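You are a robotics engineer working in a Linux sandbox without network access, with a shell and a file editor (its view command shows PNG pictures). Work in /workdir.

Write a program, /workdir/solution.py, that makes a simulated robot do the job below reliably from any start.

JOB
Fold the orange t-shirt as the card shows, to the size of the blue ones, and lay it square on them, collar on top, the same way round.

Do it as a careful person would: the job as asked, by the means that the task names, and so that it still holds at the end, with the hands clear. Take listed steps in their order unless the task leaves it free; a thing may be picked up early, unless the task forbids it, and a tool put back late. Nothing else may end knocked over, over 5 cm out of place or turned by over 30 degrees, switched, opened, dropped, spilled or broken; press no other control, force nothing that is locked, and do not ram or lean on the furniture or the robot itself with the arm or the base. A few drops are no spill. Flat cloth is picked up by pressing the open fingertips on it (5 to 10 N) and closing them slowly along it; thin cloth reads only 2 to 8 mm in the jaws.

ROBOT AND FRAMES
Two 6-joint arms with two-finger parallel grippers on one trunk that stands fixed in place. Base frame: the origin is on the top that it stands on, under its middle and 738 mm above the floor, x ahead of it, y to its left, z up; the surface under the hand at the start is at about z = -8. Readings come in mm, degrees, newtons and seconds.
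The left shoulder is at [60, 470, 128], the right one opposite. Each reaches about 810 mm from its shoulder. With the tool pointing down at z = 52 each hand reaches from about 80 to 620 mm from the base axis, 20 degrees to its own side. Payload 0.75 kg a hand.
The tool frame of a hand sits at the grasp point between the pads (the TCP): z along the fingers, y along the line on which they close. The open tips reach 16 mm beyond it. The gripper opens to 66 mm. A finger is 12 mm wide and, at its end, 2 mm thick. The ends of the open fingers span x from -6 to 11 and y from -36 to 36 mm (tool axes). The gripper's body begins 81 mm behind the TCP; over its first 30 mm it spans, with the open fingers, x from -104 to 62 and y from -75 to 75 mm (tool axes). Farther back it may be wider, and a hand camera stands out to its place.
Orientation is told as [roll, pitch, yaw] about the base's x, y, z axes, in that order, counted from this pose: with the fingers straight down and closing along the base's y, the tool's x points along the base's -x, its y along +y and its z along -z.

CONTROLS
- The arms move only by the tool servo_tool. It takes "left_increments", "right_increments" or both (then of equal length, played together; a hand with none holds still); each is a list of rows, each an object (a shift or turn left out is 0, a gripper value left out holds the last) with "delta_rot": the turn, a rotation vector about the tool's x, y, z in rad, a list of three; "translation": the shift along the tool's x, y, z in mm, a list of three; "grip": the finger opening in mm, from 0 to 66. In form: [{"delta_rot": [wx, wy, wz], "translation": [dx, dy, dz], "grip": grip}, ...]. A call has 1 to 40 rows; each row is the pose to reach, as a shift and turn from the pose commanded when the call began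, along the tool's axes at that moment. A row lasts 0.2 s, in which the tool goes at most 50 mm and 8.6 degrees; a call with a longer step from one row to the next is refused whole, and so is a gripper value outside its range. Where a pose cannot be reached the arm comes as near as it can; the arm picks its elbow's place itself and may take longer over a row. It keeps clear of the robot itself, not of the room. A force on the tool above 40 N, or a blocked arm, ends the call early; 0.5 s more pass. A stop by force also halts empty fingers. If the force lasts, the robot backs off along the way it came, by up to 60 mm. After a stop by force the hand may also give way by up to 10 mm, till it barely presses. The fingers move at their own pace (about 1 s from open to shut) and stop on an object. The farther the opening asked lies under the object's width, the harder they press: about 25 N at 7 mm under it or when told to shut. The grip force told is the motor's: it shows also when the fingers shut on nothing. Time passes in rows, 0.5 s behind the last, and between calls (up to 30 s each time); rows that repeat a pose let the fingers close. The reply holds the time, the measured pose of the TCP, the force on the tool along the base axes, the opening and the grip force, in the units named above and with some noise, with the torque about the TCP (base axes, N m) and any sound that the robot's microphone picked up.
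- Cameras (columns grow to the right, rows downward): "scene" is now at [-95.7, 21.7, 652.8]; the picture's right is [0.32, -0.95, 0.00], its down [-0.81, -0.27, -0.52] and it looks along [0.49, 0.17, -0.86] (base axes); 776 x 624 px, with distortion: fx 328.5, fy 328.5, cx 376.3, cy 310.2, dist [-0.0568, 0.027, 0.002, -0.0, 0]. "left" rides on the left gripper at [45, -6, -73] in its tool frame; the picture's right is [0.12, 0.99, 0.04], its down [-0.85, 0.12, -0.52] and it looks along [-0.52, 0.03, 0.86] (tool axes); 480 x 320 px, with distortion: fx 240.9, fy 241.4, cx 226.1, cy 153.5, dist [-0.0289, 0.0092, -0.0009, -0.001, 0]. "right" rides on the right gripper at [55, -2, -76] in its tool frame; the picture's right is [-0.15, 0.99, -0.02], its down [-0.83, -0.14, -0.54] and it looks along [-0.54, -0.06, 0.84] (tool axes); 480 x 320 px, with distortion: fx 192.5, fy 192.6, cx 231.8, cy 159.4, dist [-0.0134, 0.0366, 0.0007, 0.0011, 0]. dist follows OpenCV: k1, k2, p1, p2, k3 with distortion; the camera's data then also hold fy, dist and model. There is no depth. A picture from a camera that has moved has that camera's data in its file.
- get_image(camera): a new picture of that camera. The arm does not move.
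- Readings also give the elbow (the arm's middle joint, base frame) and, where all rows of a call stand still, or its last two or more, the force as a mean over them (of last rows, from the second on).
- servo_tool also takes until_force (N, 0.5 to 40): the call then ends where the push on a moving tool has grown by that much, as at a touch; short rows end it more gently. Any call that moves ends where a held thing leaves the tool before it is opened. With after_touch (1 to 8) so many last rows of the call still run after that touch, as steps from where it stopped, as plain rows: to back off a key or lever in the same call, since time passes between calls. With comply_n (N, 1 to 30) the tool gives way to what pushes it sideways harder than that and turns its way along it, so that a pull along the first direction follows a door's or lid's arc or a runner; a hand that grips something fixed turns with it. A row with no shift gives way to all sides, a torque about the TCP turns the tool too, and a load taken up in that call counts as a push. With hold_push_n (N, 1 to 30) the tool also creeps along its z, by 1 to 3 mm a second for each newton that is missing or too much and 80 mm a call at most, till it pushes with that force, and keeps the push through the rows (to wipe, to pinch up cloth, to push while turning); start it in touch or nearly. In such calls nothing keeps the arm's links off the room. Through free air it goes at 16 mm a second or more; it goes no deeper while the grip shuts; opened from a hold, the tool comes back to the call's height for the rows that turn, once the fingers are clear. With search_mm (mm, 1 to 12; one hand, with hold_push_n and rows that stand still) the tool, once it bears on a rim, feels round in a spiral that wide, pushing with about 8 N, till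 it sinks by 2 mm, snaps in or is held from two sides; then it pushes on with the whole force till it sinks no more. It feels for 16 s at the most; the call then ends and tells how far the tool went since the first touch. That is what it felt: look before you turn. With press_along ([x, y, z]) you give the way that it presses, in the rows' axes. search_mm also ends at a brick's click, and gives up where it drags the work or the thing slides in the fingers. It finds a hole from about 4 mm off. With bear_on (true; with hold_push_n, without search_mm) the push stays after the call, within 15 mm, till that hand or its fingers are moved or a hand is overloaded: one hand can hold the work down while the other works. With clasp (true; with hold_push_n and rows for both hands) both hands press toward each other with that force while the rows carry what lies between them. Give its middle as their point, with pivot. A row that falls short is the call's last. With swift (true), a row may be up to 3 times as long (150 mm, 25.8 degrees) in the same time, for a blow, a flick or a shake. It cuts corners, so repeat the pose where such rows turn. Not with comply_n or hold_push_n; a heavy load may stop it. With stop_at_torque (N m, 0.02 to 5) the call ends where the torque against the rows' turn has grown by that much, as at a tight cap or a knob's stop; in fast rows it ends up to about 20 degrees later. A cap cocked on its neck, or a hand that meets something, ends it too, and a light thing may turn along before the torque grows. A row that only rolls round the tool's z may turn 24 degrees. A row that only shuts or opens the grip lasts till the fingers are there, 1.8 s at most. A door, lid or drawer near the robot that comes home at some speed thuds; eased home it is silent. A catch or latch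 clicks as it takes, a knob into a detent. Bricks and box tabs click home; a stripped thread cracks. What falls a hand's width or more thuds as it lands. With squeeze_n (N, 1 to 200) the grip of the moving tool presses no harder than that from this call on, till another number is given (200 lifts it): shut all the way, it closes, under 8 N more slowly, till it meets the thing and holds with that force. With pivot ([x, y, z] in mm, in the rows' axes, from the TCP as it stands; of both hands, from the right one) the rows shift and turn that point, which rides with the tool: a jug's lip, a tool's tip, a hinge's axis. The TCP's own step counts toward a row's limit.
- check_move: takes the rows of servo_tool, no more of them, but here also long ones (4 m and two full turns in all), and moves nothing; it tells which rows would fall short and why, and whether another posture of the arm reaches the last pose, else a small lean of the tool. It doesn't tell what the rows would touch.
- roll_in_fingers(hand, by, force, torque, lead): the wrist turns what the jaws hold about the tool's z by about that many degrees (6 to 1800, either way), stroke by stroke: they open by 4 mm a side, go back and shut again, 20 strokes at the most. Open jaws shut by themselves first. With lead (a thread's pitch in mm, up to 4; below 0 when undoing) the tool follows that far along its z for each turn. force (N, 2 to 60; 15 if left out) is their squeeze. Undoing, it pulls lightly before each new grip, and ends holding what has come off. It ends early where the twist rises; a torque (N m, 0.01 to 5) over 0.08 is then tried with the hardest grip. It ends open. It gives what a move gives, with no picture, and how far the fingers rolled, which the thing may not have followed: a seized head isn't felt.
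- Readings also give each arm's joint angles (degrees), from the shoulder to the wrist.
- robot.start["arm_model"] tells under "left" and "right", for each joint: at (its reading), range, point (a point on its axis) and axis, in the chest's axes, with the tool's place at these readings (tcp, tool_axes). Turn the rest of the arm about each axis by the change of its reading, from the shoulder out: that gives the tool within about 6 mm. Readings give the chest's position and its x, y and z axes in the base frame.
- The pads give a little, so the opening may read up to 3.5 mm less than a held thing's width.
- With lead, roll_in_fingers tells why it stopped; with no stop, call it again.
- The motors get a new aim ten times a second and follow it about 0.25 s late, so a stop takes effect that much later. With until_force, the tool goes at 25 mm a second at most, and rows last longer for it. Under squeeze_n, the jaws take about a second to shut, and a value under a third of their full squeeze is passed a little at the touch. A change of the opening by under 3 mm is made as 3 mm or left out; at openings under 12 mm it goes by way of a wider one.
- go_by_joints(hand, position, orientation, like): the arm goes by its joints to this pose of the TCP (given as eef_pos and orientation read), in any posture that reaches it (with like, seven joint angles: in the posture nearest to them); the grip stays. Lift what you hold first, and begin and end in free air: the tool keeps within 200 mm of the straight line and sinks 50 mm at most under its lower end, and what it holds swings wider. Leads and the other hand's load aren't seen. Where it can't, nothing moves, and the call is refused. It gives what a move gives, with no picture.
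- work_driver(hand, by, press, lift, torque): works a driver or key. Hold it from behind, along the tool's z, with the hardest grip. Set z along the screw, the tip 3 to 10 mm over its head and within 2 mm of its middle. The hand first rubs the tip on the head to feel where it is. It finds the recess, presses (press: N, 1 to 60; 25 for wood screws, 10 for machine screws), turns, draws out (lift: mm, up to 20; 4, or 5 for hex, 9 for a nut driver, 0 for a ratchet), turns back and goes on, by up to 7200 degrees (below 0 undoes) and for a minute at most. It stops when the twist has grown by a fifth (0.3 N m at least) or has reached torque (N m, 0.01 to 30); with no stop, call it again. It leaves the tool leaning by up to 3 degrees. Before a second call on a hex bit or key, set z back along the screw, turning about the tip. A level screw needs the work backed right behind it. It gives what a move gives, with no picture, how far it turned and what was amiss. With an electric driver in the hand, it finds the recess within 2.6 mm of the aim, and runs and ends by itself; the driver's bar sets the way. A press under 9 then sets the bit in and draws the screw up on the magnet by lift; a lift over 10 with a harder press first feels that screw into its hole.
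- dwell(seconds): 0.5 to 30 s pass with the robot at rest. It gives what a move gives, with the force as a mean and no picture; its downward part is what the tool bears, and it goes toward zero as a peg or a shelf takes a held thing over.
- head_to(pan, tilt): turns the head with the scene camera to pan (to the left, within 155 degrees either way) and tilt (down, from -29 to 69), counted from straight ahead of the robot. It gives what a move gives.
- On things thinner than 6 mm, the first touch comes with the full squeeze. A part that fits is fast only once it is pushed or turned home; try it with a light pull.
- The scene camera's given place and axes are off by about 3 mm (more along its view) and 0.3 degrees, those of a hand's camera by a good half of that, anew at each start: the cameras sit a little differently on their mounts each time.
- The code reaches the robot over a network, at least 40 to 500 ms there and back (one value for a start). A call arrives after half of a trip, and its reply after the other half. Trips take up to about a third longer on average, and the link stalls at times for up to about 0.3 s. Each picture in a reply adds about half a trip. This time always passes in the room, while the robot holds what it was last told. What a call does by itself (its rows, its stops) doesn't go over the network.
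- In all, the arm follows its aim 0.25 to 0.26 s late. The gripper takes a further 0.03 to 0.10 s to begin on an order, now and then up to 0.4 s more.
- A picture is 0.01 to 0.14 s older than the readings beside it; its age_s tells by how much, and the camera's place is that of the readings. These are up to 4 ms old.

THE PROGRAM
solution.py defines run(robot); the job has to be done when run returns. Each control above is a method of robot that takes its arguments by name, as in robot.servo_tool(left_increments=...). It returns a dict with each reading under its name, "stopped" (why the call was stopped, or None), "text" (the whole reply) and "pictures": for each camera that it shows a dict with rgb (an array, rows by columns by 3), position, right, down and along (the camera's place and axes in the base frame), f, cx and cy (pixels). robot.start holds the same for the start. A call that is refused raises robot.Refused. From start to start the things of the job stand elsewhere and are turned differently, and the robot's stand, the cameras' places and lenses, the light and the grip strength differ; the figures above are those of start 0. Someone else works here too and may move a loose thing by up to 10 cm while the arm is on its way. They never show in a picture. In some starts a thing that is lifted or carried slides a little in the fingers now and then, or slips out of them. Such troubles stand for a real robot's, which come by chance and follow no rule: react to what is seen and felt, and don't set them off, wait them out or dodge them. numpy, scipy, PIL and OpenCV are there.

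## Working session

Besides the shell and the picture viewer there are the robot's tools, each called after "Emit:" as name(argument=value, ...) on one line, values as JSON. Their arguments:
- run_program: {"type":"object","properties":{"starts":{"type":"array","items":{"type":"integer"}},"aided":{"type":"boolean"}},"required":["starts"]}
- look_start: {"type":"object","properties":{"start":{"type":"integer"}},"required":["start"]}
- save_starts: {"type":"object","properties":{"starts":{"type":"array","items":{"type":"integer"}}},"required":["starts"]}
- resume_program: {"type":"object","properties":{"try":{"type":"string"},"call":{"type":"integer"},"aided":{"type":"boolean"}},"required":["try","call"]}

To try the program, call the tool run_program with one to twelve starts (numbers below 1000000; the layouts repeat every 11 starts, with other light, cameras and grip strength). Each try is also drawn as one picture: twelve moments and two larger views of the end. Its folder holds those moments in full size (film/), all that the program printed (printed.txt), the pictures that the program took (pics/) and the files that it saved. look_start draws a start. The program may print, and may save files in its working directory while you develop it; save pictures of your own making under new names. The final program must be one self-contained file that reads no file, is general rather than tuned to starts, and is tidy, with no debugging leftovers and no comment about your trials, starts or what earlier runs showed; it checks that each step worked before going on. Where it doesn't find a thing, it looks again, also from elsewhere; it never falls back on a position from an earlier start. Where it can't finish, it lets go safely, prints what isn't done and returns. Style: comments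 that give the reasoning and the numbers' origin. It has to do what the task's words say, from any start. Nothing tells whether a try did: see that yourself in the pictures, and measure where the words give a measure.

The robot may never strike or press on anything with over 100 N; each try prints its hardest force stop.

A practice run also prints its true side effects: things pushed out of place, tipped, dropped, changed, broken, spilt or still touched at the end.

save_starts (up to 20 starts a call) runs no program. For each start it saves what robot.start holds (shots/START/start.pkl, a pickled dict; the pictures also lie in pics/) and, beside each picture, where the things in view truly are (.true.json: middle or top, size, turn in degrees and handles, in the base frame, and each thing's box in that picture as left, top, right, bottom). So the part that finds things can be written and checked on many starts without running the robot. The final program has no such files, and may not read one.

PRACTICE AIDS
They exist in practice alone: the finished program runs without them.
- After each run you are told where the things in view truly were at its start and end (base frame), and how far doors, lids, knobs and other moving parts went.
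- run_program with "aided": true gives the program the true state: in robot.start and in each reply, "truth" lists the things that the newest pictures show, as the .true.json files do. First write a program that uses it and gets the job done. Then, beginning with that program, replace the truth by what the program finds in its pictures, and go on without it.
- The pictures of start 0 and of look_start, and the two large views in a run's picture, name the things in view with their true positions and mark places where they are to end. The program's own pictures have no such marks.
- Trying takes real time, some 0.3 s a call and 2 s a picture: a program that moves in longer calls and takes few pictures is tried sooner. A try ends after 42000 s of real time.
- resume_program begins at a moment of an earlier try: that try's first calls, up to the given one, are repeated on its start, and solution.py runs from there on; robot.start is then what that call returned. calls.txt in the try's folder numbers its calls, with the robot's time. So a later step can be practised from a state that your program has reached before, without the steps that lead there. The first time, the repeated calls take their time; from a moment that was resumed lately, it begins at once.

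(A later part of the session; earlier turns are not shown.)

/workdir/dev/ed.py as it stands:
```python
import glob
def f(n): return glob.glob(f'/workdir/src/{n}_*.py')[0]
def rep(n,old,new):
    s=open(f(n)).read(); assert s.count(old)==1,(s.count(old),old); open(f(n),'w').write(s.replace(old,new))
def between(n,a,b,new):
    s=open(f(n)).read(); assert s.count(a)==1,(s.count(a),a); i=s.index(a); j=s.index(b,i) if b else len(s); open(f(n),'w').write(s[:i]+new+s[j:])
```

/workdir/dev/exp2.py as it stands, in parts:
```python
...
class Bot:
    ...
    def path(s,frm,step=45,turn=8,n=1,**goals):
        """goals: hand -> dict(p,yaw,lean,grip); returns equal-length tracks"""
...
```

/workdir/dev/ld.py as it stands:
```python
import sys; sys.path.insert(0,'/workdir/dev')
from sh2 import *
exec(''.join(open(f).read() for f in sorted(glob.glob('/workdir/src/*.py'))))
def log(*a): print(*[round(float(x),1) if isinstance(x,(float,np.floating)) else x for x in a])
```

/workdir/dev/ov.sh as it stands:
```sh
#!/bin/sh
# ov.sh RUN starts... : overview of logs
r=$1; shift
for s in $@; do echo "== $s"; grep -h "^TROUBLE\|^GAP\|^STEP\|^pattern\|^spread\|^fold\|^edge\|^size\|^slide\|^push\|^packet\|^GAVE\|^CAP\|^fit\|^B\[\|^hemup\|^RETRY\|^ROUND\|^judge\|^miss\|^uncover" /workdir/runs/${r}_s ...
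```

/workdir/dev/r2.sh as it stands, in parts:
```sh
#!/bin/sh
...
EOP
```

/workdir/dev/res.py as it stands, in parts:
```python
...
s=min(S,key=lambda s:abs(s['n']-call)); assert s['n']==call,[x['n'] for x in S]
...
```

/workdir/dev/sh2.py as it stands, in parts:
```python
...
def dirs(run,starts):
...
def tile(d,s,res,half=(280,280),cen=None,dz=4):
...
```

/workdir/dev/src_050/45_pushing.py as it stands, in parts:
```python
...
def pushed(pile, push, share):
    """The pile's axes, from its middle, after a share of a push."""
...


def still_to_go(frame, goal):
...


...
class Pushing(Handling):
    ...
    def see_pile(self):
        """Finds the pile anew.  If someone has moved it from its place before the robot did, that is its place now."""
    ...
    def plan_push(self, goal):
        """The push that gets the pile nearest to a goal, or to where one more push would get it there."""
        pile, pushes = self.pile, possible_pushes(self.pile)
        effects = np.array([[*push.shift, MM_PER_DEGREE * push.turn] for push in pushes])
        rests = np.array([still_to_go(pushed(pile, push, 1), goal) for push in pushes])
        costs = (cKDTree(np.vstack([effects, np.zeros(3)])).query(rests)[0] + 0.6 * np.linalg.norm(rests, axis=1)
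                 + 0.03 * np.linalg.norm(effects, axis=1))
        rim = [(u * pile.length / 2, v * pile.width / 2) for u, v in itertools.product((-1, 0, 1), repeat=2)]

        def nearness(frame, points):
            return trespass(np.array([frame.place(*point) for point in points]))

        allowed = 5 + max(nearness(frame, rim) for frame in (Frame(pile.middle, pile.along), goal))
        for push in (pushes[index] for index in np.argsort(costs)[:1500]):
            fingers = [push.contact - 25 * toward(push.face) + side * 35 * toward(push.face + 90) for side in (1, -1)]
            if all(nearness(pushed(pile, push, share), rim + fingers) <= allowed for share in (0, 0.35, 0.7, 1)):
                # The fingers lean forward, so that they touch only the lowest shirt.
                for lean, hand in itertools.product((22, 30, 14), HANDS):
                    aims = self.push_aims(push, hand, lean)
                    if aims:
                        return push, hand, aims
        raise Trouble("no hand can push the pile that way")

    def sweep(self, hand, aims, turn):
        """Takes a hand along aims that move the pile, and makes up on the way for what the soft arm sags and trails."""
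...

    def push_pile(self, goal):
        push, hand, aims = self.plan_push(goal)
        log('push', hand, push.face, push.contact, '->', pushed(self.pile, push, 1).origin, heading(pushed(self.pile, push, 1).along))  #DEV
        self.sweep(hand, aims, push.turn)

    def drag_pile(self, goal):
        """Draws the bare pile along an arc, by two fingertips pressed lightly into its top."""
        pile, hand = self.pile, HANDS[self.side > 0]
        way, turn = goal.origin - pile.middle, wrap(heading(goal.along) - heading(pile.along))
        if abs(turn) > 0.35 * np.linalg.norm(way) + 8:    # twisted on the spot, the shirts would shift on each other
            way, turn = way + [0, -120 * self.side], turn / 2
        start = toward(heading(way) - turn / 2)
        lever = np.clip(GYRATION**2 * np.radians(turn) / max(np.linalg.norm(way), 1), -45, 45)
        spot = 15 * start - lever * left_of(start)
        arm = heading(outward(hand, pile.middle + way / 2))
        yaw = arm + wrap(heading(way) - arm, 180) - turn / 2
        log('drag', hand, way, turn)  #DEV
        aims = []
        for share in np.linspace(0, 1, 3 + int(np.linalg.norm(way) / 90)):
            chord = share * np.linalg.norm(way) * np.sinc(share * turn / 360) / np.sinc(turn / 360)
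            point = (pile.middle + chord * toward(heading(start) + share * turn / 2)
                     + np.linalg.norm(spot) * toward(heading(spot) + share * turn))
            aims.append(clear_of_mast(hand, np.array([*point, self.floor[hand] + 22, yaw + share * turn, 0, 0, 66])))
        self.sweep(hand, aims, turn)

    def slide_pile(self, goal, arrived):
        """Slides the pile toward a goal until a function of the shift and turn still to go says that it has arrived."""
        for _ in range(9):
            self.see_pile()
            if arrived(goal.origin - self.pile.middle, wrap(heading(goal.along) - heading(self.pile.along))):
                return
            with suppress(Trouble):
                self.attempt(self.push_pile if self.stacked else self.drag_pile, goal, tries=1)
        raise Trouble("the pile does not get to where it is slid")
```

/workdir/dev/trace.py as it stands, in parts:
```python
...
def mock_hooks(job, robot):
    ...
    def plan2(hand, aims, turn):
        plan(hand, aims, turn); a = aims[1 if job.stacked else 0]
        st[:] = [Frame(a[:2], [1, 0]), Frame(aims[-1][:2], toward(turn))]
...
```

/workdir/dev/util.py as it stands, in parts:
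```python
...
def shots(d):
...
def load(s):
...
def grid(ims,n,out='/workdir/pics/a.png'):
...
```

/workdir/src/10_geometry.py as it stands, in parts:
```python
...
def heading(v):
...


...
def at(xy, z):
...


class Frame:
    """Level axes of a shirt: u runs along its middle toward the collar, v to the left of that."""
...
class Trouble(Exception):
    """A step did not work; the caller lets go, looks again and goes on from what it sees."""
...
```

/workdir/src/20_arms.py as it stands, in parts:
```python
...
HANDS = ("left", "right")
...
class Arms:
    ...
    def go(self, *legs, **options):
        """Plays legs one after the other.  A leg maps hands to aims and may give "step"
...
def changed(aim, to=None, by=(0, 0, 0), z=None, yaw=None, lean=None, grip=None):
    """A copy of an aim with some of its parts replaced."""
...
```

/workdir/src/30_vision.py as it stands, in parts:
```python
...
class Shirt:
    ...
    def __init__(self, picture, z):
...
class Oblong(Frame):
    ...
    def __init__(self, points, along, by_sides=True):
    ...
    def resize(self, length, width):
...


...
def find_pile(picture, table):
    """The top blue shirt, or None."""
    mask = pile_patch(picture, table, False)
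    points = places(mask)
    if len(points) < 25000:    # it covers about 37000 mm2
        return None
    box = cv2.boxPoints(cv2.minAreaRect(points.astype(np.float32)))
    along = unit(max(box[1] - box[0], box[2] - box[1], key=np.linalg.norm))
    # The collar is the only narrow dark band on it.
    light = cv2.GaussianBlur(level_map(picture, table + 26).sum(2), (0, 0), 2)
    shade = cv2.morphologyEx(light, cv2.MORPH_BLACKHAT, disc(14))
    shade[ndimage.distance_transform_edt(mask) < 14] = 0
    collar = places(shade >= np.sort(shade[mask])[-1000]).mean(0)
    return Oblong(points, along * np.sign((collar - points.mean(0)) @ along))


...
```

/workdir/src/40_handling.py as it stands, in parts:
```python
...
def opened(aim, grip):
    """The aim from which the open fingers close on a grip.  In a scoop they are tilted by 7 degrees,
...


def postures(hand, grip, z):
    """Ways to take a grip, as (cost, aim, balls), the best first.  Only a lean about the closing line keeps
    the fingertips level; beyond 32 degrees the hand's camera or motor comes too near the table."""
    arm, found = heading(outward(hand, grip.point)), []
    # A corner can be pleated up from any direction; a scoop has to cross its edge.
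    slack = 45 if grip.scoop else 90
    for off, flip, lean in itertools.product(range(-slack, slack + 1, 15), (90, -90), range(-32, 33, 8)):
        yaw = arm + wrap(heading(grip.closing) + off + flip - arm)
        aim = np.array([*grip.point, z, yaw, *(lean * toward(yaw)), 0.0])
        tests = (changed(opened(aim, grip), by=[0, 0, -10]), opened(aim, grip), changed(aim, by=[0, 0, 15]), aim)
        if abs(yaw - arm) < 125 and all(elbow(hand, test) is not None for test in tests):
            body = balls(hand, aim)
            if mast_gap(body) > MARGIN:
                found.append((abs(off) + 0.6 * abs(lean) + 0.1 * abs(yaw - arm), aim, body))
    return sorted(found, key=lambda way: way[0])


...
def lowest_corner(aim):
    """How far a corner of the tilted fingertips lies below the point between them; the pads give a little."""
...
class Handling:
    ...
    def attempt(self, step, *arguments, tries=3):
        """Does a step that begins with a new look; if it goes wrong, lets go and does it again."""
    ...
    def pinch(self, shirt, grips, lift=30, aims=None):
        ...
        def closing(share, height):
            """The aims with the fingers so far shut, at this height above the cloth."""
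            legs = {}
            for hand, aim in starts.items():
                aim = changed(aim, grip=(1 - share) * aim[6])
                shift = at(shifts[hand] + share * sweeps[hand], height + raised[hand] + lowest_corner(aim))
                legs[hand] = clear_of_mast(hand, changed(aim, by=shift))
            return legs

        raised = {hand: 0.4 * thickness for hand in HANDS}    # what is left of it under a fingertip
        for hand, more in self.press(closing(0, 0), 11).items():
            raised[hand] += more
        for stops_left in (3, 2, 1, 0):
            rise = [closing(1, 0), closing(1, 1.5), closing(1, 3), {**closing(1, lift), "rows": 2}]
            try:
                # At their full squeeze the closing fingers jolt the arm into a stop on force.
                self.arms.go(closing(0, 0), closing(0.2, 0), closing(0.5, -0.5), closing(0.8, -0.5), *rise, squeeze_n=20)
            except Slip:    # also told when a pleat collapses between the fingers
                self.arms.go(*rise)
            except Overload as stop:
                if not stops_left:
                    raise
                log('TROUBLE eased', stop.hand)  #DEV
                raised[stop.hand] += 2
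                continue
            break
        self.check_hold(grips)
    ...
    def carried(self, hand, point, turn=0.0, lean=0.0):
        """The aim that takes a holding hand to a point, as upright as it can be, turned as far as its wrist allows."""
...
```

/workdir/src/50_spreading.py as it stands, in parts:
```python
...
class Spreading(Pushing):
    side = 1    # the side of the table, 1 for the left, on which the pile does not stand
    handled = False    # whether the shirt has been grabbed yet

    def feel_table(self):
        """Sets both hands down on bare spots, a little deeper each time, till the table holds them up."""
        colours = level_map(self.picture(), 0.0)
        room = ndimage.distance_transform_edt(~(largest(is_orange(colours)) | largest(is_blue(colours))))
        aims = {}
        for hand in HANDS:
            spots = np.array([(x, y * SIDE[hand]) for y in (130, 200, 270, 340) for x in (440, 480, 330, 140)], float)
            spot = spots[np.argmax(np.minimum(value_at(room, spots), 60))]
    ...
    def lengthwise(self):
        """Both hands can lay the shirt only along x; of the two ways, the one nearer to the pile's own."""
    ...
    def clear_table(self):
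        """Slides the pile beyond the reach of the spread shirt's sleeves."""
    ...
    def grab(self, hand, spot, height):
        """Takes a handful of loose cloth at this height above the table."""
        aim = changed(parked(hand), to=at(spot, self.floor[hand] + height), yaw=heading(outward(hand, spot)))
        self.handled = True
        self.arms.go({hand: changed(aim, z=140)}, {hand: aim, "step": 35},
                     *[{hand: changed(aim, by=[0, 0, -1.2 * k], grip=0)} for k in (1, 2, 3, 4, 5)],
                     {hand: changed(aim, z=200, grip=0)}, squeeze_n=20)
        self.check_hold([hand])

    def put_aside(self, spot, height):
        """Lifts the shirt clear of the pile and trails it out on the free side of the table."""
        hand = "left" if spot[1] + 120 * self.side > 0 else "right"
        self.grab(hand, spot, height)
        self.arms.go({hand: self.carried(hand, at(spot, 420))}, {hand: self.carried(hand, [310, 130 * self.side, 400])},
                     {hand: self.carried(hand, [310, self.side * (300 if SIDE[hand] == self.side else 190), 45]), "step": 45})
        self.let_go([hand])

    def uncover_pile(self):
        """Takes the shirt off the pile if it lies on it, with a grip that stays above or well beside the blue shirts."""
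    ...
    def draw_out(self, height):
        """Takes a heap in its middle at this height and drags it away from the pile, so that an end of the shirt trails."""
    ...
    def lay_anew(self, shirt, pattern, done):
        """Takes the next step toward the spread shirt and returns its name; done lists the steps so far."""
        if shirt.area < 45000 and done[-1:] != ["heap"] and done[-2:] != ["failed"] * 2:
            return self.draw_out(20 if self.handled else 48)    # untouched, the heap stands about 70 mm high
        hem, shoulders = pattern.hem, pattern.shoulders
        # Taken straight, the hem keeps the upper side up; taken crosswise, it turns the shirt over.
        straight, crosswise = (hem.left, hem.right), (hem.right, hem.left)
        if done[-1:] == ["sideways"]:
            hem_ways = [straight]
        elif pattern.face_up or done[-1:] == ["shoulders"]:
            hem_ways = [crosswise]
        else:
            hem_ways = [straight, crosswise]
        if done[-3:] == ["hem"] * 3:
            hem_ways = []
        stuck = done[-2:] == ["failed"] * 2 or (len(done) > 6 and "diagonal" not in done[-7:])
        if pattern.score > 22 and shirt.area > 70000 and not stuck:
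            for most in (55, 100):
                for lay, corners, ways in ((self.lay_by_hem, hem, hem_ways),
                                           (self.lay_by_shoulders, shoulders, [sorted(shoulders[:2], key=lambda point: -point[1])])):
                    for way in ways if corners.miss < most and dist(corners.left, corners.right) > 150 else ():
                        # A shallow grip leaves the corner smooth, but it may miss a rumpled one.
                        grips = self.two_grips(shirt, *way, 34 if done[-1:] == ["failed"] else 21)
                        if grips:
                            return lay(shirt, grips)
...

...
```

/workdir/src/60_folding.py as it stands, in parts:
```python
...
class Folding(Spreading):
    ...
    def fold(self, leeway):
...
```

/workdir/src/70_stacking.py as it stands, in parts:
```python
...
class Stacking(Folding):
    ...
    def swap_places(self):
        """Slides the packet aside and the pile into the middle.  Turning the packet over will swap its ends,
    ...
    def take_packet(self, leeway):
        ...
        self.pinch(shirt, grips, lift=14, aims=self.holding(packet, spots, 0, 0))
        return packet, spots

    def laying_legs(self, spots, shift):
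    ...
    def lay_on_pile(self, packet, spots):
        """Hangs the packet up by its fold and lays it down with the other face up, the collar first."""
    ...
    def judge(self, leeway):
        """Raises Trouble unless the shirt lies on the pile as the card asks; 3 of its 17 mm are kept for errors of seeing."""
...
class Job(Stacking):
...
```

```bash
cd /workdir && cat > dev/jd.py <<'E'
exec(open('/workdir/dev/ld.py').read())
np.set_printoptions(precision=0,suppress=True)
tm=lambda *a:''
for d in dirs(sys.argv[1],sys.argv[2]):
    S=[s for s in shots(d) if s['cam']=='scene']
    for k,b in enumerate(S):
        if not (('fit' in b['tag'] or 'judge' in b['tag']) and min(v[-1] for v in b['st'].values())>5): continue
        P=[s for s in S[:k] if 'see_pile' in s['tag']]
        j=Job.__new__(Job); j.table=b['z']; j.pile=find_pile(load(P[-1]),b['z']); p0=find_pile(load(P[0]),b['z']); j.pile.resize(p0.length,p0.width)
        j.picture=lambda: load(b); j.robot=type('R',(),dict(T=0,B=0))
        def log(*a):
            if a[0]: print(d[-2:],*a)
        try: j.judge(0)
        except Trouble as e: print('    ',e)
E
python3 dev/jd.py 050 all; cat dev/res.py; cat > dev/b15.py <<'E'
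def body(self, robot):
    self.see_pile(); self.pile.resize(213,179.5); self.handled=True
    self.fold(20)
    self.swap_places()
    self.lay_on_pile(*self.attempt(self.take_packet, 20, tries=2))
    try: self.judge(0)
    except Trouble as e: log('RETRY',e)
    self.uncover_pile()
    self.clear_table()
E
python3 dev/res.py 041_start10 84 dev/b15.py
```

```text
23 judge [ -3.  28.  96. 101.  -6.] 5885 [ 14.  11.  -5. -10.  -9.]
     its edges are off the pile's
25 judge [ 7. -6. 94. 94.  2.] 5485 [ -5.  -2.  -2. -12.  -5.]
26 judge [ 1.  6. 93. 98.  6.] 5817 [-1.  1. -3. -6. -8.]
     it is not of the blue ones' size
27 judge [  1.  -4. 106.  94.  -2.] 5217 [11. 10.  4. -6. -2.]
     its edges are off the pile's
28 judge [  4.  16. 105.  97. -26.] 5703 [ 6. 11. -3. 16. -7.]
     its collar is not in the middle
30 judge [  3.  43. 108. 100. -14.] 5831 [29. 33.  1.  4. -8.]
     it is not of the blue ones' size
31 judge [-0. 19. 97. 92. 10.] 5548 [ 5.  5. -7. -6. -5.]
     its edges are off the pile's
32 judge [-2.  9. 86. 91. -2.] 5422 [ -5.  -7.  -6. -13.  -4.]
33 judge [-4. 12. 87. 93. 14.] 4738 [ 1. -6.  1.  3.  3.]
     its collar is not in the middle
# res.py TRY CALL body.py : builds solution.py that restores the job state of that moment and runs body(job, robot)
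import sys,pickle,glob,numpy as np
tr,call,body=sys.argv[1],int(sys.argv[2]),sys.argv[3]
S=pickle.load(open(f'/workdir/runs/{tr}/shots.pkl','rb'))
s=min(S,key=lambda s:abs(s['n']-call)); assert s['n']==call,[x['n'] for x in S]
def plain(v):
    if isinstance(v,dict): return {k:plain(x) for k,x in v.items()}
    return v.tolist() if hasattr(v,'tolist') else v
src=''.join(open(f).read() for f in sorted(glob.glob('/workdir/src/*.py'))+['/workdir/dev/trace.py',body])
src+=f'''
def run(robot):
    robot = Spy(robot); robot.n = {call}; job = robot.job = Job(robot)
    vars(job).update({plain(s['job'])!r})
    job.arms.aim = {{h: np.array(v) for h, v in {plain(s['st'])!r}.items()}}; job.arms.unsure = set()
    if type(robot.r).__name__ == 'Mock': robot.r.restore(job, tool_pose)
    mock_hooks(job, robot); job.cap = 1e9
    try: body(job, robot)
    except Trouble as e: log('TROUBLE', e); robot.snap()
'''
open('/workdir/solution.py','w').write(src)
```

Emit:
resume_program(try="041_start10", call=84, aided=true)

```text
start 10: the program ran to its end; ended at 329 s after 88 calls; force stops 1, the hardest at 59 N; side effects: cp pile was pushed out of place; picture: runs/051_start10/film.png
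truly, at the start (base frame, mm): orange t-shirt middle [298.0, -19.0, 26.0], its own corners (two of the hem, then the upper outer ends) [[311.0, 31.0, -1.0], [315.0, -34.0, -2.0], [330.0, -101.0, -2.0], [252.0, 41.0, -2.0]], the middle of its top edge [291.0, -75.0, 19.0], 20% lying open; folded blue t-shirt middle [422.0, 362.0, 27.0]; folded blue t-shirt middle [413.0, 362.0, 7.0]
truly, at the end (base frame, mm): orange t-shirt middle [316.0, -219.0, 24.0], its own corners (two of the hem, then the upper outer ends) [[296.0, -253.0, -1.0], [312.0, -100.0, -1.0], [326.0, -184.0, 10.0], [321.0, -256.0, -1.0]], the middle of its top edge [229.0, -202.0, -1.0], 26% lying open; folded blue t-shirt middle [318.0, 357.0, 23.0]; folded blue t-shirt middle [315.0, 359.0, 6.0]
```

```bash
cd /workdir && d=$(ls -d runs/051*); echo $d; sh dev/ov.sh 051 $(basename $d | sed 's/051_start//'); python3 dev/pin.py 051 | sed -E 's/ +/ /g'; sh dev/r2.sh 2 6
```

```text
runs/051_start10
== 10
fold 93 65 0 -108;edge [106 3] 1 [70 78]
fold 121 80 0 135;size [304 10] 0 w 154 l 412 beyond 16;hemup [29 53 ] [38 -61 ] -2;size [425 12] 2 w 157 l 194 beyond 14
slide [425 12] 2 157 194 -> [280 -190] -0;size [278 -188] -0 w 156 l 195 beyond 12;TROUBLE eased right;miss 25;judge [14 20 79 87 2 ] 5926 [12 21 6 -8 -9];B[(-1,-68),(1,68),(196,-90),(201,90)] O[(-1,69),(9,-85),(172,95),(220,-82)] neck(224,8) hem[(149,61),(156,-57)] sl[(153,-37),(112,-33)] top59;RETRY it is not of the blue ones' size;uncover 3366 0 57;
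10 87 fold_side l [422 191 2 0 -7] Fh 5 Fp [13, 15] z 1.1 pr [ 0.4 -0.1 -6. ] op 3.4
10 87 fold_side r [110 154 62 4 15] Fh 0 Fp [9, 16] z 2.3 pr [ 0.8 -0.5 -3.8] op 2.3
10 97 fold_side l [ 102 -149 -73 2 -15] Fh 2 Fp [8, 14] z 1.7 pr [ 0.4 -3.2 -2.1] op 1.7
10 97 fold_side r [ 413 -202 1 0 7] Fh 4 Fp [16, 18] z -0.4 pr [ 0.8 1.1 -11.4] op 2.5
10 108 fold_hem_ l [105 61 -90 8 -24] Fh 4 Fp [18] z 5.5 pr [ 0.4 -2.7 -2.6] op 2.5
10 108 fold_hem_ r [112 -41 61 14 27] Fh 5 Fp [12] z 5.1 pr [ 0.4 3.2 -5.6] op 2.5
10 137 take_pack l [ 184 -133 -91 7 -26] Fh 4 Fp [8, 13, 17] z 6.9 pr [ 0.8 -2.3 -8.8] op 5.1
10 137 take_pack r [ 188 -246 90 7 26] Fh 5 Fp [5, 5, 14] z 4.9 pr [ 0.1 1. -6.4] op 3.4 row5:59
runs/051_start10
pile [325 384] -176 170 210
86 [[121,-163,1],[118,142,3],[402,150,-2],[420,-185,-2],[529,18,-1]] top 24 B [[320,382,26],[316,386,7]]
 note [-1 -5] [421 195]
 note [-5 11] [111 138]
90 | l [421 191 1 2 0 -7 39] g0 F[-1 2 13] | r [109 151 2 62 4 13 38] g0 F[ 1 -4 9]
press [ 0 1 -6] [ 0 5 -4]
91 | l [421 190 1 2 0 -7 39] g0 F[-3 3 15] | r [109 153 2 62 4 14 38] g0 F[ 1 12 16]
press [ 0 -0 -6 ] [ 0 -0 -3]
92 | l [420 173 3 2 0 -6 3] g17 F[-1 1 2] | r [123 141 1 62 8 12 2] g20 F[ -1 -18 1]
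fold 93 65 0 -108
93 | l [425 9 11 2 16 7 3] g19 F[-10 15 1] | r [129 27 8 -44 -1 28 2] g20 F[ 2 11 -1]
94 | l [429 -12 69 2 20 2 24] g0 F[ 2 -4 -6] | r [127 3 77 -45 -1 28 24] g0 F[ 0 0 -7]
96 [[116,-154,0],[134,19,20],[420,41,22],[414,-185,-2],[526,17,-1]] top 40 B [[320,382,26],[316,386,7]]
edge [106 3] 1 [70 78]
 note [-10 0] [ 422 -200]
 note [-7 -3] [ 106 -141]
100 | l [ 101 -146 1 -73 2 -14 38] g1 F[0 3 8] | r [ 413 -201 -0 1 -0 6 38] g1 F[ 0 -2 16]
press [ 0 -1 -3] [ 0 6 -10]
101 | l [ 101 -148 1 -73 2 -14 38] g1 F[-1 10 14] | r [ 413 -201 -0 1 -0 6 38] g2 F[ 0 -1 18]
press [ 0 -3 -2] [ 0 1 -11]
102 | l [ 116 -142 1 -73 6 -13 1] g20 F[ 1 -20 7] | r [ 408 -183 2 1 -1 6 2] g20 F[-5 -4 -2]
fold 121 80 0 135
103 | l [113 4 12 61 0 -28 1] g20 F[ 1 -8 0] | r [406 38 12 1 20 -1 2] g20 F[-10 -19 5]
104 | l [110 28 83 62 0 -27 23] g0 F[ 1 -2 -9] | r [399 58 73 2 24 4 24] g0 F[ 0 0 -7]
106 [[98,-13,17],[132,29,14],[416,48,15],[401,34,27],[517,10,-1]] top 39 B [[320,382,26],[316,386,7]]
size [304 10] 0 w 154 l 412 beyond 16
107 [[98,-13,17],[132,29,14],[416,48,15],[401,34,27],[517,10,-1]] top 39 B [[320,382,26],[316,386,7]]
 note [-2 6] [106 60]
 note [-8 1] [119 -43]
111 | l [104 61 5 -89 7 -23 43] g0 F[ 1 6 18] | r [112 -41 5 61 14 27 41] g0 F[-1 -2 12]
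press [ 0 -2 -2] [ 0 3 -5]
112 | l [122 65 3 -89 6 -22 2] g22 F[ 0 -1 -8] | r [128 -53 5 61 21 23 2] g19 F[ 0 8 -5]
hemup [29 53 ] [ 38 -61 ] -2
113 | l [507 68 13 -89 -2 -24 2] g21 F[-14 8 2] | r [494 -53 11 61 -1 24 2] g20 F[-12 -9 2]
114 | l [535 68 76 -88 -2 -25 26] g0 F[-2 0 -6] | r [522 -53 84 61 -1 24 26] g0 F[-20 -12 -3]
116 [[512,-37,10],[512,66,12],[436,48,12],[434,40,19],[535,11,-1]] top 52 B [[320,382,26],[316,386,7]]
size [425 12] 2 w 157 l 194 beyond 14
117 [[512,-37,10],[512,66,12],[436,48,12],[434,40,19],[535,11,-1]] top 52 B [[320,382,26],[316,386,7]]
slide [425 12] 2 157 194 -> [ 280 -190] -0
120 [[512,-37,10],[512,66,12],[436,48,12],[434,40,19],[535,11,-1]] top 52 B [[320,382,26],[316,386,7]]
121 | r [427 17 12 93 6 9 65] g0 F[-11 -15 18]
press [ 0 1 -12 ]
122 | r [ 275 -193 68 90 -1 -1 65] g0 F[ 0 0 -7]
pile [325 384] -176 170 210
drag left [ -0 -324] -3
pile [326 60] 177 170 207
136 [[364,-244,8],[370,-140,12],[293,-154,13],[289,-162,20],[391,-196,-1]] top 46 B [[322,58,24],[319,67,6]]
size [ 278 -188] -0 w 156 l 195 beyond 12
138 [[364,-244,8],[370,-140,12],[293,-154,13],[289,-162,20],[391,-196,-1]] top 46 B [[322,58,24],[319,67,6]]
139 | l [ 184 -131 7 -90 6 -25 48] g0 F[0 0 8] | r [ 187 -245 8 89 7 25 46] g0 F[2 0 5]
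press [ 0 7 -9] [ 0 9 -3]
140 | l [ 184 -132 7 -90 6 -25 47] g0 F[ 0 4 13] | r [ 188 -245 6 89 7 25 46] g0 F[3 0 5]
press [ 0 1 -10] [ 0 9 -6]
141 | l [ 184 -132 6 -90 6 -26 47] g0 F[ 0 2 17] | r [ 187 -245 4 89 7 26 47] g1 F[-1 -7 14]
press [ 0 -2 -8] [ 0 1 -6]
142 | l [ 181 -135 5 -91 6 -26 20] g0 F[ 3 -14 2] | r [ 185 -243 4 90 5 26 38] g0 F[ 6 5 -2]
 TEXT ['stopped in row 5 (right hand): the force on the tool passed its limit at 59 N (the readings are from after the stop); the commanded pose is now the measured one']
TROUBLE eased right
143 | l [ 203 -130 9 -90 6 -25 5] g21 F[-2 3 -4] | r [ 207 -250 13 89 6 25 3] g30 F[-2 2 -8]
144 | l [ 326 -130 250 -90 6 -42 4] g20 F[ 2 -4 -5] | r [ 328 -251 261 89 -0 25 3] g21 F[-7 -2 -6]
145 | l [195 134 244 -93 -1 -26 4] g20 F[ 0 -1 4] | r [192 8 240 87 1 25 3] g20 F[0 2 4]
146 | l [406 118 66 -86 -27 -25 4] g20 F[-11 6 1] | r [400 -4 56 80 -25 27 3] g20 F[-14 -12 0]
147 [[281,11,31],[275,118,45],[296,112,48],[332,98,53],[201,62,34]] top 77 B [[322,58,24],[319,67,6]]
miss 25
148 | l [212 128 243 -92 -1 -26 4] g18 F[ 0 -1 5] | r [211 7 231 87 1 25 3] g20 F[2 7 4]
149 | l [422 115 66 -86 -28 -25 4] g18 F[-13 8 0] | r [417 -4 57 80 -24 27 3] g20 F[-17 -13 0]
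150 | l [446 112 144 -86 -27 -26 30] g0 F[-19 10 -5] | r [443 -6 119 80 -19 34 29] g0 F[22 17 1]
154 [[282,0,29],[281,119,42],[283,99,40],[324,92,55],[210,57,39]] top 83 B [[322,58,24],[319,67,6]]
judge [14 20 79 87 2 ] 5926 [12 21 6 -8 -9]
B[(-1,-68),(1,68),(196,-90),(201,90)] O[(-1,69),(9,-85),(172,95),(220,-82)] neck(224,8) hem[(149,61),(156,-57)] sl[(153,-37),(112,-33)] top59
RETRY it is not of the blue ones' size
155 [[282,0,29],[281,119,42],[283,99,40],[324,92,55],[210,57,39]] top 83 B [[322,58,24],[319,67,6]]
uncover 3366 0 57
156 | r [325 64 173 63 8 17 2] g20 F[ 3 5 -5]
157 | r [ 307 -296 45 63 -0 0 2] g21 F[0 1 5]
158 | r [ 305 -300 111 63 -1 -0 30] g0 F[ 0 0 -6]
160 [[296,-253,-1],[312,-100,-1],[326,-184,10],[321,-256,-1],[229,-202,-1]] top 86 B [[322,58,24],[319,67,6]]
pile [326 60] 176 169 207
drag left [ -6 324] 3
pile [322 357] -177 161 205
```

View /workdir/pics/a.png

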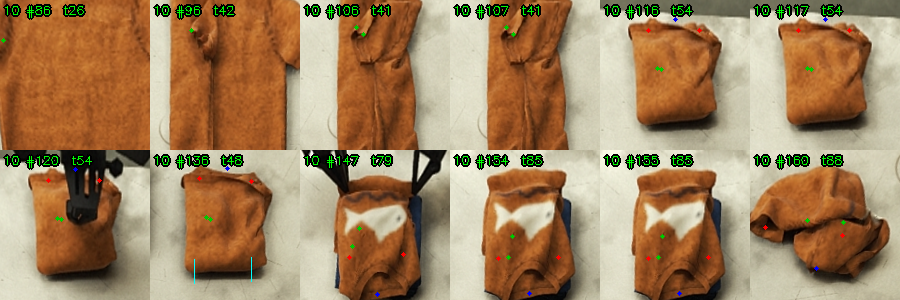

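```bash
cd /workdir && cat > dev/pv.py <<'E'
import sys; sys.path.insert(0,'/workdir/dev')
from sh2 import *
ims=[]
for d in dirs(sys.argv[1],sys.argv[2]):
    last=None
    for s in shots(d):
        if s['cam']=='scene' and 'see_pile' in s['tag'] and s['B'] and s['B']['centre']!=last:
            last=s['B']['centre']; ims.append(tile(d,{**s,'tag':'','T':None},1.4,(140,140),cen=last,dz=30))
grid(ims,7)
E
python3 dev/pv.py 050,051 10,23,26,28,32; for s in 22 23 24 25 26 27 28 29 30 31 32 33; do grep "^pile" runs/050_start$s/log.txt | awk '{printf "%d ", $(NF-1)}'; echo -n "; "; done
```

```text
179 179 166 ; 180 180 170 169 167 ; 179 178 169 169 167 ; 179 179 170 170 168 ; 179 179 167 167 169 ; 179 179 172 171 171 204 206 206 ; 179 179 179 174 201 209 203 ; 180 180 ; 177 177 168 167 166 ; 180 180 170 170 169 190 185 193 190 193 ; 180 181 172 172 170 ; 178 178 167 167 167 ; 
```

View /workdir/pics/a.png

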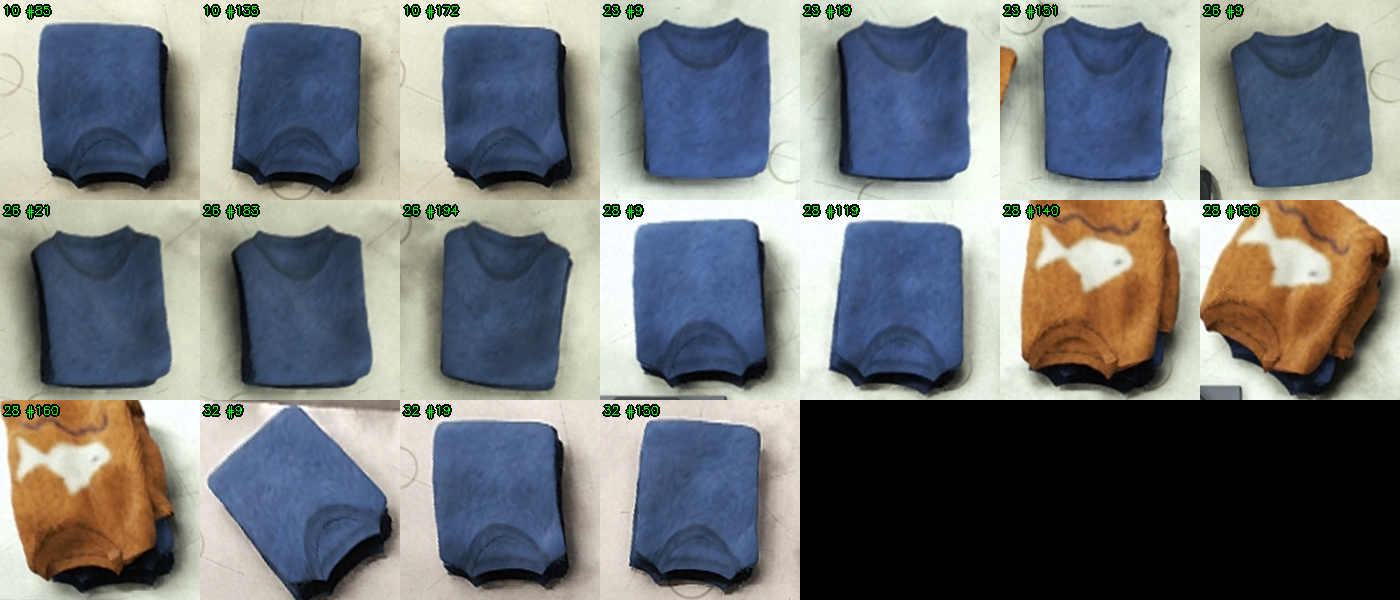

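```bash
cd /workdir && cat > /tmp/e.py <<'E'
exec(open('/workdir/dev/ed.py').read())
rep(50,'''self.draw_out(20 if self.handled else 48)    # untouched, the heap stands about 70 mm high''','''self.draw_out(20 if done else 48)    # a loose heap stands 60 to 90 mm high''')
rep(50,'''    handled = False    # whether the shirt has been grabbed yet
''','')
rep(50,'''        self.handled = True
''','')
rep(50,'''{hand: self.carried(hand, [310, 130 * self.side, 400])},
                     {hand: self.carried(hand, [310, self.side * (300 if''','''{hand: self.carried(hand, [310, 160 * self.side, 380])},
                     {hand: self.carried(hand, [310, self.side * (330 if''')
rep(40,'''        tests = (changed(opened(aim, grip), by=[0, 0, -10]), opened(aim, grip), changed(aim, by=[0, 0, 15]), aim)
''','''        # At the end of its reach the hand has to make do with half of a scoop's tilt.
        tests = (changed((aim + opened(aim, grip)) / 2, by=[0, 0, -5]), changed(aim, by=[0, 0, 15]), aim)
''')
rep(40,'''                shift = at(shifts[hand] + share * sweeps[hand], height + raised[hand] + lowest_corner(aim))
''','''                # Once the outer finger is under a thick edge, the hand rises with it.
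                rise = height + raised[hand] + lowest_corner(aim) + 0.2 * (thickness - 4) * max(share - 0.2, 0)
                shift = at(shifts[hand] + share * sweeps[hand], rise)
''')
rep(40,'''            rise = [closing(1, 0), closing(1, 1.5)''','''            lifting = [closing(1, 0), closing(1, 1.5)''')
rep(40,'''closing(0.8, -0.5), *rise, squeeze''','''closing(0.8, -0.5), *lifting, squeeze''')
rep(40,'''self.arms.go(*rise)''','''self.arms.go(*lifting)''')
rep(70,'''        return packet, spots
''','''        if min(map(self.arms.opening, HANDS)) < 4 - leeway / 8:    # all eight layers read 5 to 7.5 mm
            raise Trouble("a hand has caught only some of the fold's layers")
        return packet, spots
''')
rep(45,'''        """The push that gets the pile nearest to a goal, or to where one more push would get it there."""''','''        """The push that gets the pile nearest to a goal, or to where one more push
        would get it there, with its hand and aims; None if no push is possible."""''')
rep(45,'''        raise Trouble("no hand can push the pile that way")''','''        return None''')
between(45,'    def push_pile','    def drag_pile','''    def move_pile(self, goal):
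        """Pushes the pile.  The bare pile is dragged where one push would not do, which draws its top shirt in a little."""
        push, hand, aims = self.plan_push(goal) or (None, None, None)
        if push and (self.stacked or np.linalg.norm(still_to_go(pushed(self.pile, push, 1), goal)) < 30):
            log('push', hand, push.face, push.contact, '->', pushed(self.pile, push, 1).origin, heading(pushed(self.pile, push, 1).along))  #DEV
            self.sweep(hand, aims, push.turn)
        elif self.stacked:
            raise Trouble("no hand can push the pile that way")
        else:
            self.drag_pile(goal)

''')
rep(45,'self.push_pile if self.stacked else self.drag_pile','self.move_pile')
E
python3 /tmp/e.py; sed -i 's/a = aims\[1 if job.stacked else 0\]/a = aims[1 if aims[0][2] < job.table + 19 else 0]/' dev/trace.py; cat > dev/pp.py <<'E'
exec(open('/workdir/dev/ld.py').read())
import time
np.set_printoptions(precision=0,suppress=True)
for d in dirs('050','all'):
    S=[s for s in shots(d) if s['cam']=='scene']; n=min([s['n'] for s in S if 'fit' in s['tag']]+[999])
    P=[s for s in S if 'see_pile' in s['tag'] and s['n']<n]
    j=Job.__new__(Job); j.table=P[0]['z']; j.floor={h:j.table for h in HANDS}; j.pile=find_pile(load(P[0]),j.table); j.home=Frame(j.pile.middle,j.pile.along); j.side=1 if j.pile.middle[1]<0 else -1
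    j.sweep=lambda *a:None; al=j.lengthwise(); out=[]
    def log(*a): out.append(' '.join(str(x) for x in a[:2]))
    t=time.time()
    for s,g in ((P[0],[320,-385*j.side]),(P[-2],[305-20*al[0],-60*j.side]),(P[-1],[320,-385*j.side])):
        j.pile=find_pile(load(s),j.table); j.move_pile(Frame(g,al))
    print(d[-2:],out,round(time.time()-t,1))
E
python3 dev/pp.py; python3 dev/res.py 041_start10 84 dev/b15.py; cat dev/r2.sh
```

```text
22 ['push right', 'push right', 'push right'] 1.4
23 ['push right', 'push right', 'drag right'] 1.6
24 ['push left', 'push left', 'drag left'] 1.6
25 ['push left', 'push left', 'drag left'] 1.5
26 ['drag right', 'push right', 'drag right'] 1.5
27 ['drag left', 'push left', 'drag left'] 1.6
28 ['push left', 'push left', 'drag left'] 1.5
29 ['push right', 'drag right', 'push right'] 1.4
30 ['drag right', 'push right', 'drag right'] 1.6
31 ['drag left', 'push left', 'drag left'] 1.5
32 ['drag left', 'push left', 'drag left'] 1.6
33 ['push right', 'push right', 'drag right'] 1.6
#!/bin/sh
# r2.sh res ncol : compact log + shirt-centred pictures of the newest run
cd /workdir; rm -f pics/a.png; d=$(ls -d runs/0* runs/1* 2>/dev/null | sort | tail -1); r=$(basename $d | cut -c1-3); s=$(basename $d | sed 's/.*start//'); echo $d
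grep -v "park\|travel\|sweep\|hover\|pinch.search\|see_pile\|get_i [a-z_.]*$" $d/log.txt | sed -E 's/ t=[A-Za-z0-9.]* r=[0-9]* [a-z_]* [a-z_.]*//; s/np.float64//g; s/, /,/g; s/open 0\.[0-9]* //; s/([0-9])\.[0-9]*/\1/g; s/ +/ /g' | cut -c1-175
python3 - $r $s $@ <<'EOP'
import sys; sys.path.insert(0,'/workdir/dev')
from sh2 import *
d=dirs(sys.argv[1],sys.argv[2])[0]
grid([tile(d,{**s,'tag':'','snap':s.get('snap') and s['st']['left'][2]>130},float(sys.argv[3]),(int(sys.argv[5]),)*2 if len(sys.argv)>5 else (150,150),s['T']['centre'],54 if s['T']['centre'][2]>25 else 12) for s in shots(d) if s['T'] and not any(k in s['tag'] for k in('pinch','sweep','see_pile'))],int(sys.argv[4]))
EOP
```

```bash
cd /workdir && cat > /tmp/e.py <<'E'
exec(open('/workdir/dev/ed.py').read())
between(45,'    def move_pile','''            log('push\'''','''    def move_pile(self, goal):
        """Pushes the pile.  Where that is slow, the bare pile is dragged, though this draws its top shirt in a little."""
        push, hand, aims = self.plan_push(goal) or (None, None, None)
        left = push and [np.linalg.norm(still_to_go(pushed(self.pile, push, share), goal)) for share in (0, 1)]
        if push and (self.stacked or left[1] < 0.3 * left[0] + 15):
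''')
E
python3 /tmp/e.py; python3 dev/pp.py;  python3 dev/res.py 041_start10 84 dev/b15.py; sed -i 's/^grep -v "park/[ -n "$Q" ] || grep -v "park/' dev/r2.sh
```

```text
22 ['push right', 'push right', 'push right'] 1.5
23 ['push right', 'push right', 'drag right'] 1.6
24 ['push left', 'push left', 'drag left'] 1.7
25 ['push left', 'push left', 'drag left'] 1.7
26 ['drag right', 'push right', 'drag right'] 1.7
27 ['push left', 'push left', 'drag left'] 1.7
28 ['push left', 'push left', 'drag left'] 1.6
29 ['push right', 'push right', 'push right'] 1.4
30 ['drag right', 'push right', 'drag right'] 1.6
31 ['push left', 'push left', 'drag left'] 1.6
32 ['drag left', 'push left', 'drag left'] 1.7
33 ['push right', 'push right', 'drag right'] 1.6
```

```bash
cd /workdir && cat > /tmp/t.py <<'E'
exec(open('/workdir/dev/ld.py').read())
np.set_printoptions(precision=0,suppress=True)
for d in dirs('050','23,24,26,27,30,31,32'):
    S=[s for s in shots(d) if s['cam']=='scene']; n=min([s['n'] for s in S if 'fit' in s['tag']]+[999])
    P=[s for s in S if 'see_pile' in s['tag'] and s['n']<n]
    j=Job.__new__(Job); j.table=P[0]['z']; j.floor={h:j.table for h in HANDS}; j.pile=find_pile(load(P[0]),j.table); j.home=Frame(j.pile.middle,j.pile.along); j.side=1 if j.pile.middle[1]<0 else -1
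    al=j.lengthwise(); g=Frame([320,-385*j.side],al)
    for s in (P[0],P[-1]):
        j.pile=find_pile(load(s),j.table); out=[]
        for k in range(3):
            r=j.plan_push(g)
            if not r: out.append(None); break
            f=pushed(j.pile,r[0],1); out.append((r[1][0],r[0].face,f.origin,round(heading(f.along))))
            Frame.__init__(j.pile,f.origin,f.along); j.pile.middle=f.origin
            if np.linalg.norm(still_to_go(f,g))<40: break
        print(d[-2:],s['B']['centre'],*out)
E
python3 /tmp/t.py
```

```text
23 [262.0, -213.0, 27.0] ('r', 270, array([ 334., -392.]), 2)
23 [287.0, -58.0, 24.0] ('l', 270, array([ 301., -263.]), 11) ('r', 270, array([ 300., -388.]), 3)
24 [297.0, 303.0, 23.0] ('l', 270, array([301., 385.]), 179)
24 [321.0, 69.0, 20.0] ('r', 270, array([282., 262.]), 166) ('l', 270, array([321., 364.]), 180)
26 [133.0, -166.0, 27.0] ('r', 0, array([ 365., -269.]), -24) ('r', 270, array([ 324., -387.]), -1)
26 [301.0, -64.0, 24.0] ('l', 270, array([ 295., -267.]), 7) ('r', 270, array([ 318., -390.]), 0)
27 [357.0, 276.0, 20.0] ('l', 0, array([306., 354.]), 172)
27 [323.0, 71.0, 17.0] ('r', 270, array([298., 268.]), 168) ('l', 270, array([338., 386.]), -177)
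30 [187.0, -200.0, 29.0] ('r', 0, array([ 351., -307.]), -26) ('r', 270, array([ 323., -382.]), -1)
30 [296.0, -70.0, 26.0] ('l', 270, array([ 278., -268.]), 10) ('r', 270, array([ 320., -386.]), 2)
31 [266.0, 216.0, 27.0] ('l', 180, array([339., 338.]), -167) ('l', 270, array([321., 385.]), -179)
31 [318.0, 66.0, 23.0] ('r', 270, array([308., 263.]), 165) ('l', 270, array([323., 387.]), -179)
32 [422.0, 362.0, 27.0] ('l', 270, array([365., 414.]), -169) ('l', 0, array([323., 387.]), 179)
32 [322.0, 59.0, 25.0] ('r', 270, array([290., 260.]), 164) ('l', 270, array([323., 380.]), 180)
```

```bash
cd /workdir && cat > /tmp/e.py <<'E'
exec(open('/workdir/dev/ed.py').read())
between(45,'    def move_pile','    def slide_pile','''    def push_pile(self, goal):
        push, hand, aims = self.plan_push(goal)
        log('push', hand, push.face, push.contact, '->', pushed(self.pile, push, 1).origin, heading(pushed(self.pile, push, 1).along))  #DEV
        self.sweep(hand, aims, push.turn)

''')
rep(45,'self.move_pile','self.push_pile')
rep(45,'''        """The push that gets the pile nearest to a goal, or to where one more push
        would get it there, with its hand and aims; None if no push is possible."""''','''        """The push that gets the pile nearest to a goal, or to where one more push would get it there."""''')
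rep(45,'''                        return push, hand, aims
        return None''','''                        return push, hand, aims
        raise Trouble("no hand can push the pile that way")''')
E
python3 /tmp/e.py; python3 dev/res.py 041_start10 84 dev/b15.py
```

```text
(no output)
```

Emit:
resume_program(try="041_start10", call=84, aided=true)

```text
start 10: the program ran to its end; ended at 352 s after 97 calls; force stops 0; side effects: cp pile was pushed out of place; cp pile was pushed out of place; picture: runs/052_start10/film.png
truly, at the start (base frame, mm): orange t-shirt middle [298.0, -19.0, 26.0], its own corners (two of the hem, then the upper outer ends) [[311.0, 31.0, -1.0], [315.0, -34.0, -2.0], [330.0, -101.0, -2.0], [252.0, 41.0, -2.0]], the middle of its top edge [291.0, -75.0, 19.0], 20% lying open; folded blue t-shirt middle [422.0, 362.0, 27.0]; folded blue t-shirt middle [413.0, 362.0, 7.0]
truly, at the end (base frame, mm): orange t-shirt middle [319.0, -253.0, 25.0], its own corners (two of the hem, then the upper outer ends) [[346.0, -286.0, -1.0], [265.0, -147.0, 1.0], [282.0, -169.0, 7.0], [353.0, -250.0, 19.0]], the middle of its top edge [222.0, -303.0, 6.0], 26% lying open; folded blue t-shirt middle [325.0, 385.0, 20.0]; folded blue t-shirt middle [302.0, 334.0, 6.0]
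```

```bash
cd /workdir && sh dev/ov.sh 052 10; grep ^pile runs/052*/log.txt; python3 dev/pin.py 052 | sed -E 's/ +/ /g'; python3 dev/pv.py 052 10; mv pics/a.png pics/b.png; Q=1 sh dev/r2.sh 1.5 7; python3 -c "
import cv2,numpy as np
a,b=cv2.imread('/workdir/pics/a.png'),cv2.imread('/workdir/pics/b.png'); w=min(a.shape[1],b.shape[1]); cv2.imwrite('/workdir/pics/a.png',np.vstack([a[:,:w],b[:,:w]]))"
```

```text
== 10
fold 93 65 0 -108;edge [106 2] 1 [70 79]
fold 122 80 0 108;size [304 10] -2 w 146 l 414 beyond 13;hemup [46 50] [30 -63] 3;size [425 0] -12 w 180 l 209 beyond 13
slide [425 0] -13 180 209 -> [280 -190] -0;push left 90 [-0 -89] -> [342 65] -176;size [278 -180] -3 w 174 l 210 beyond 17;miss 28;judge [10 18 94 80 -2 ] 5925 [4 15 -0 -5 -9];B[(-3,-70),(3,70),(196,-91),(203,91)] O[(-15,68),(8,-84),(199,96),(228,-75)] neck(223,9) hem[(130,81),(168,-38)] sl[(161,-49),(115,-27)] top50;RETRY it is not of the blue ones' size;uncover 3520 0 57;TROUBLE put_aside the right hand holds nothing;uncover 3515 0 55;push right 270 [-40 89] -> [273 273] 164;push left 270 [16 89] -> [337 387] 176;
pile [325.1 384.5] -176.90 170.40 210.10
pile [325.1 384.5] -176.97 170.40 210.07
pile [342.3  69.6] 178.15 164.17 211.44
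pile [342.1  69.7] 177.29 165.24 207.55
pile [284.3 257.4] 167.59 162.26 207.97
pile [326.8 380.1] 176.06 143.56 204.96
10 87 fold_side l [422 191 2 0 -7] Fh 5 Fp [13, 15] z 1.1 pr [ 0.4 -0.1 -6. ] op 3.2
10 87 fold_side r [110 154 62 4 15] Fh 0 Fp [9, 16] z 2.3 pr [ 0.8 -0.5 -3.8] op 2.3
10 97 fold_side l [ 104 -156 -58 3 -16] Fh 2 Fp [10, 14] z 3.0 pr [ 0.4 -1.9 -2.7] op 2.1
10 97 fold_side r [ 413 -201 1 0 7] Fh 4 Fp [18, 17] z -0.4 pr [ 0.8 0.6 -7.1] op 2.5
10 108 fold_hem_ l [ 127 75 -108 -3 -31] Fh 4 Fp [16] z 7.9 pr [ 0.3 -1.5 0.1] op 2.1
10 108 fold_hem_ r [100 -45 88 8 23] Fh 4 Fp [19] z 4.0 pr [ 0.4 -3.7 -0.6] op 1.7
10 136 take_pack l [ 182 -116 -94 6 -26] Fh 4 Fp [9, 15] z 7.4 pr [ 0.7 0.2 -9.6] op 6.5
10 136 take_pack r [ 187 -232 87 8 24] Fh 5 Fp [6, 10] z 4.6 pr [ 0.2 4.7 -6.7] op 6.1
runs/052_start10
```

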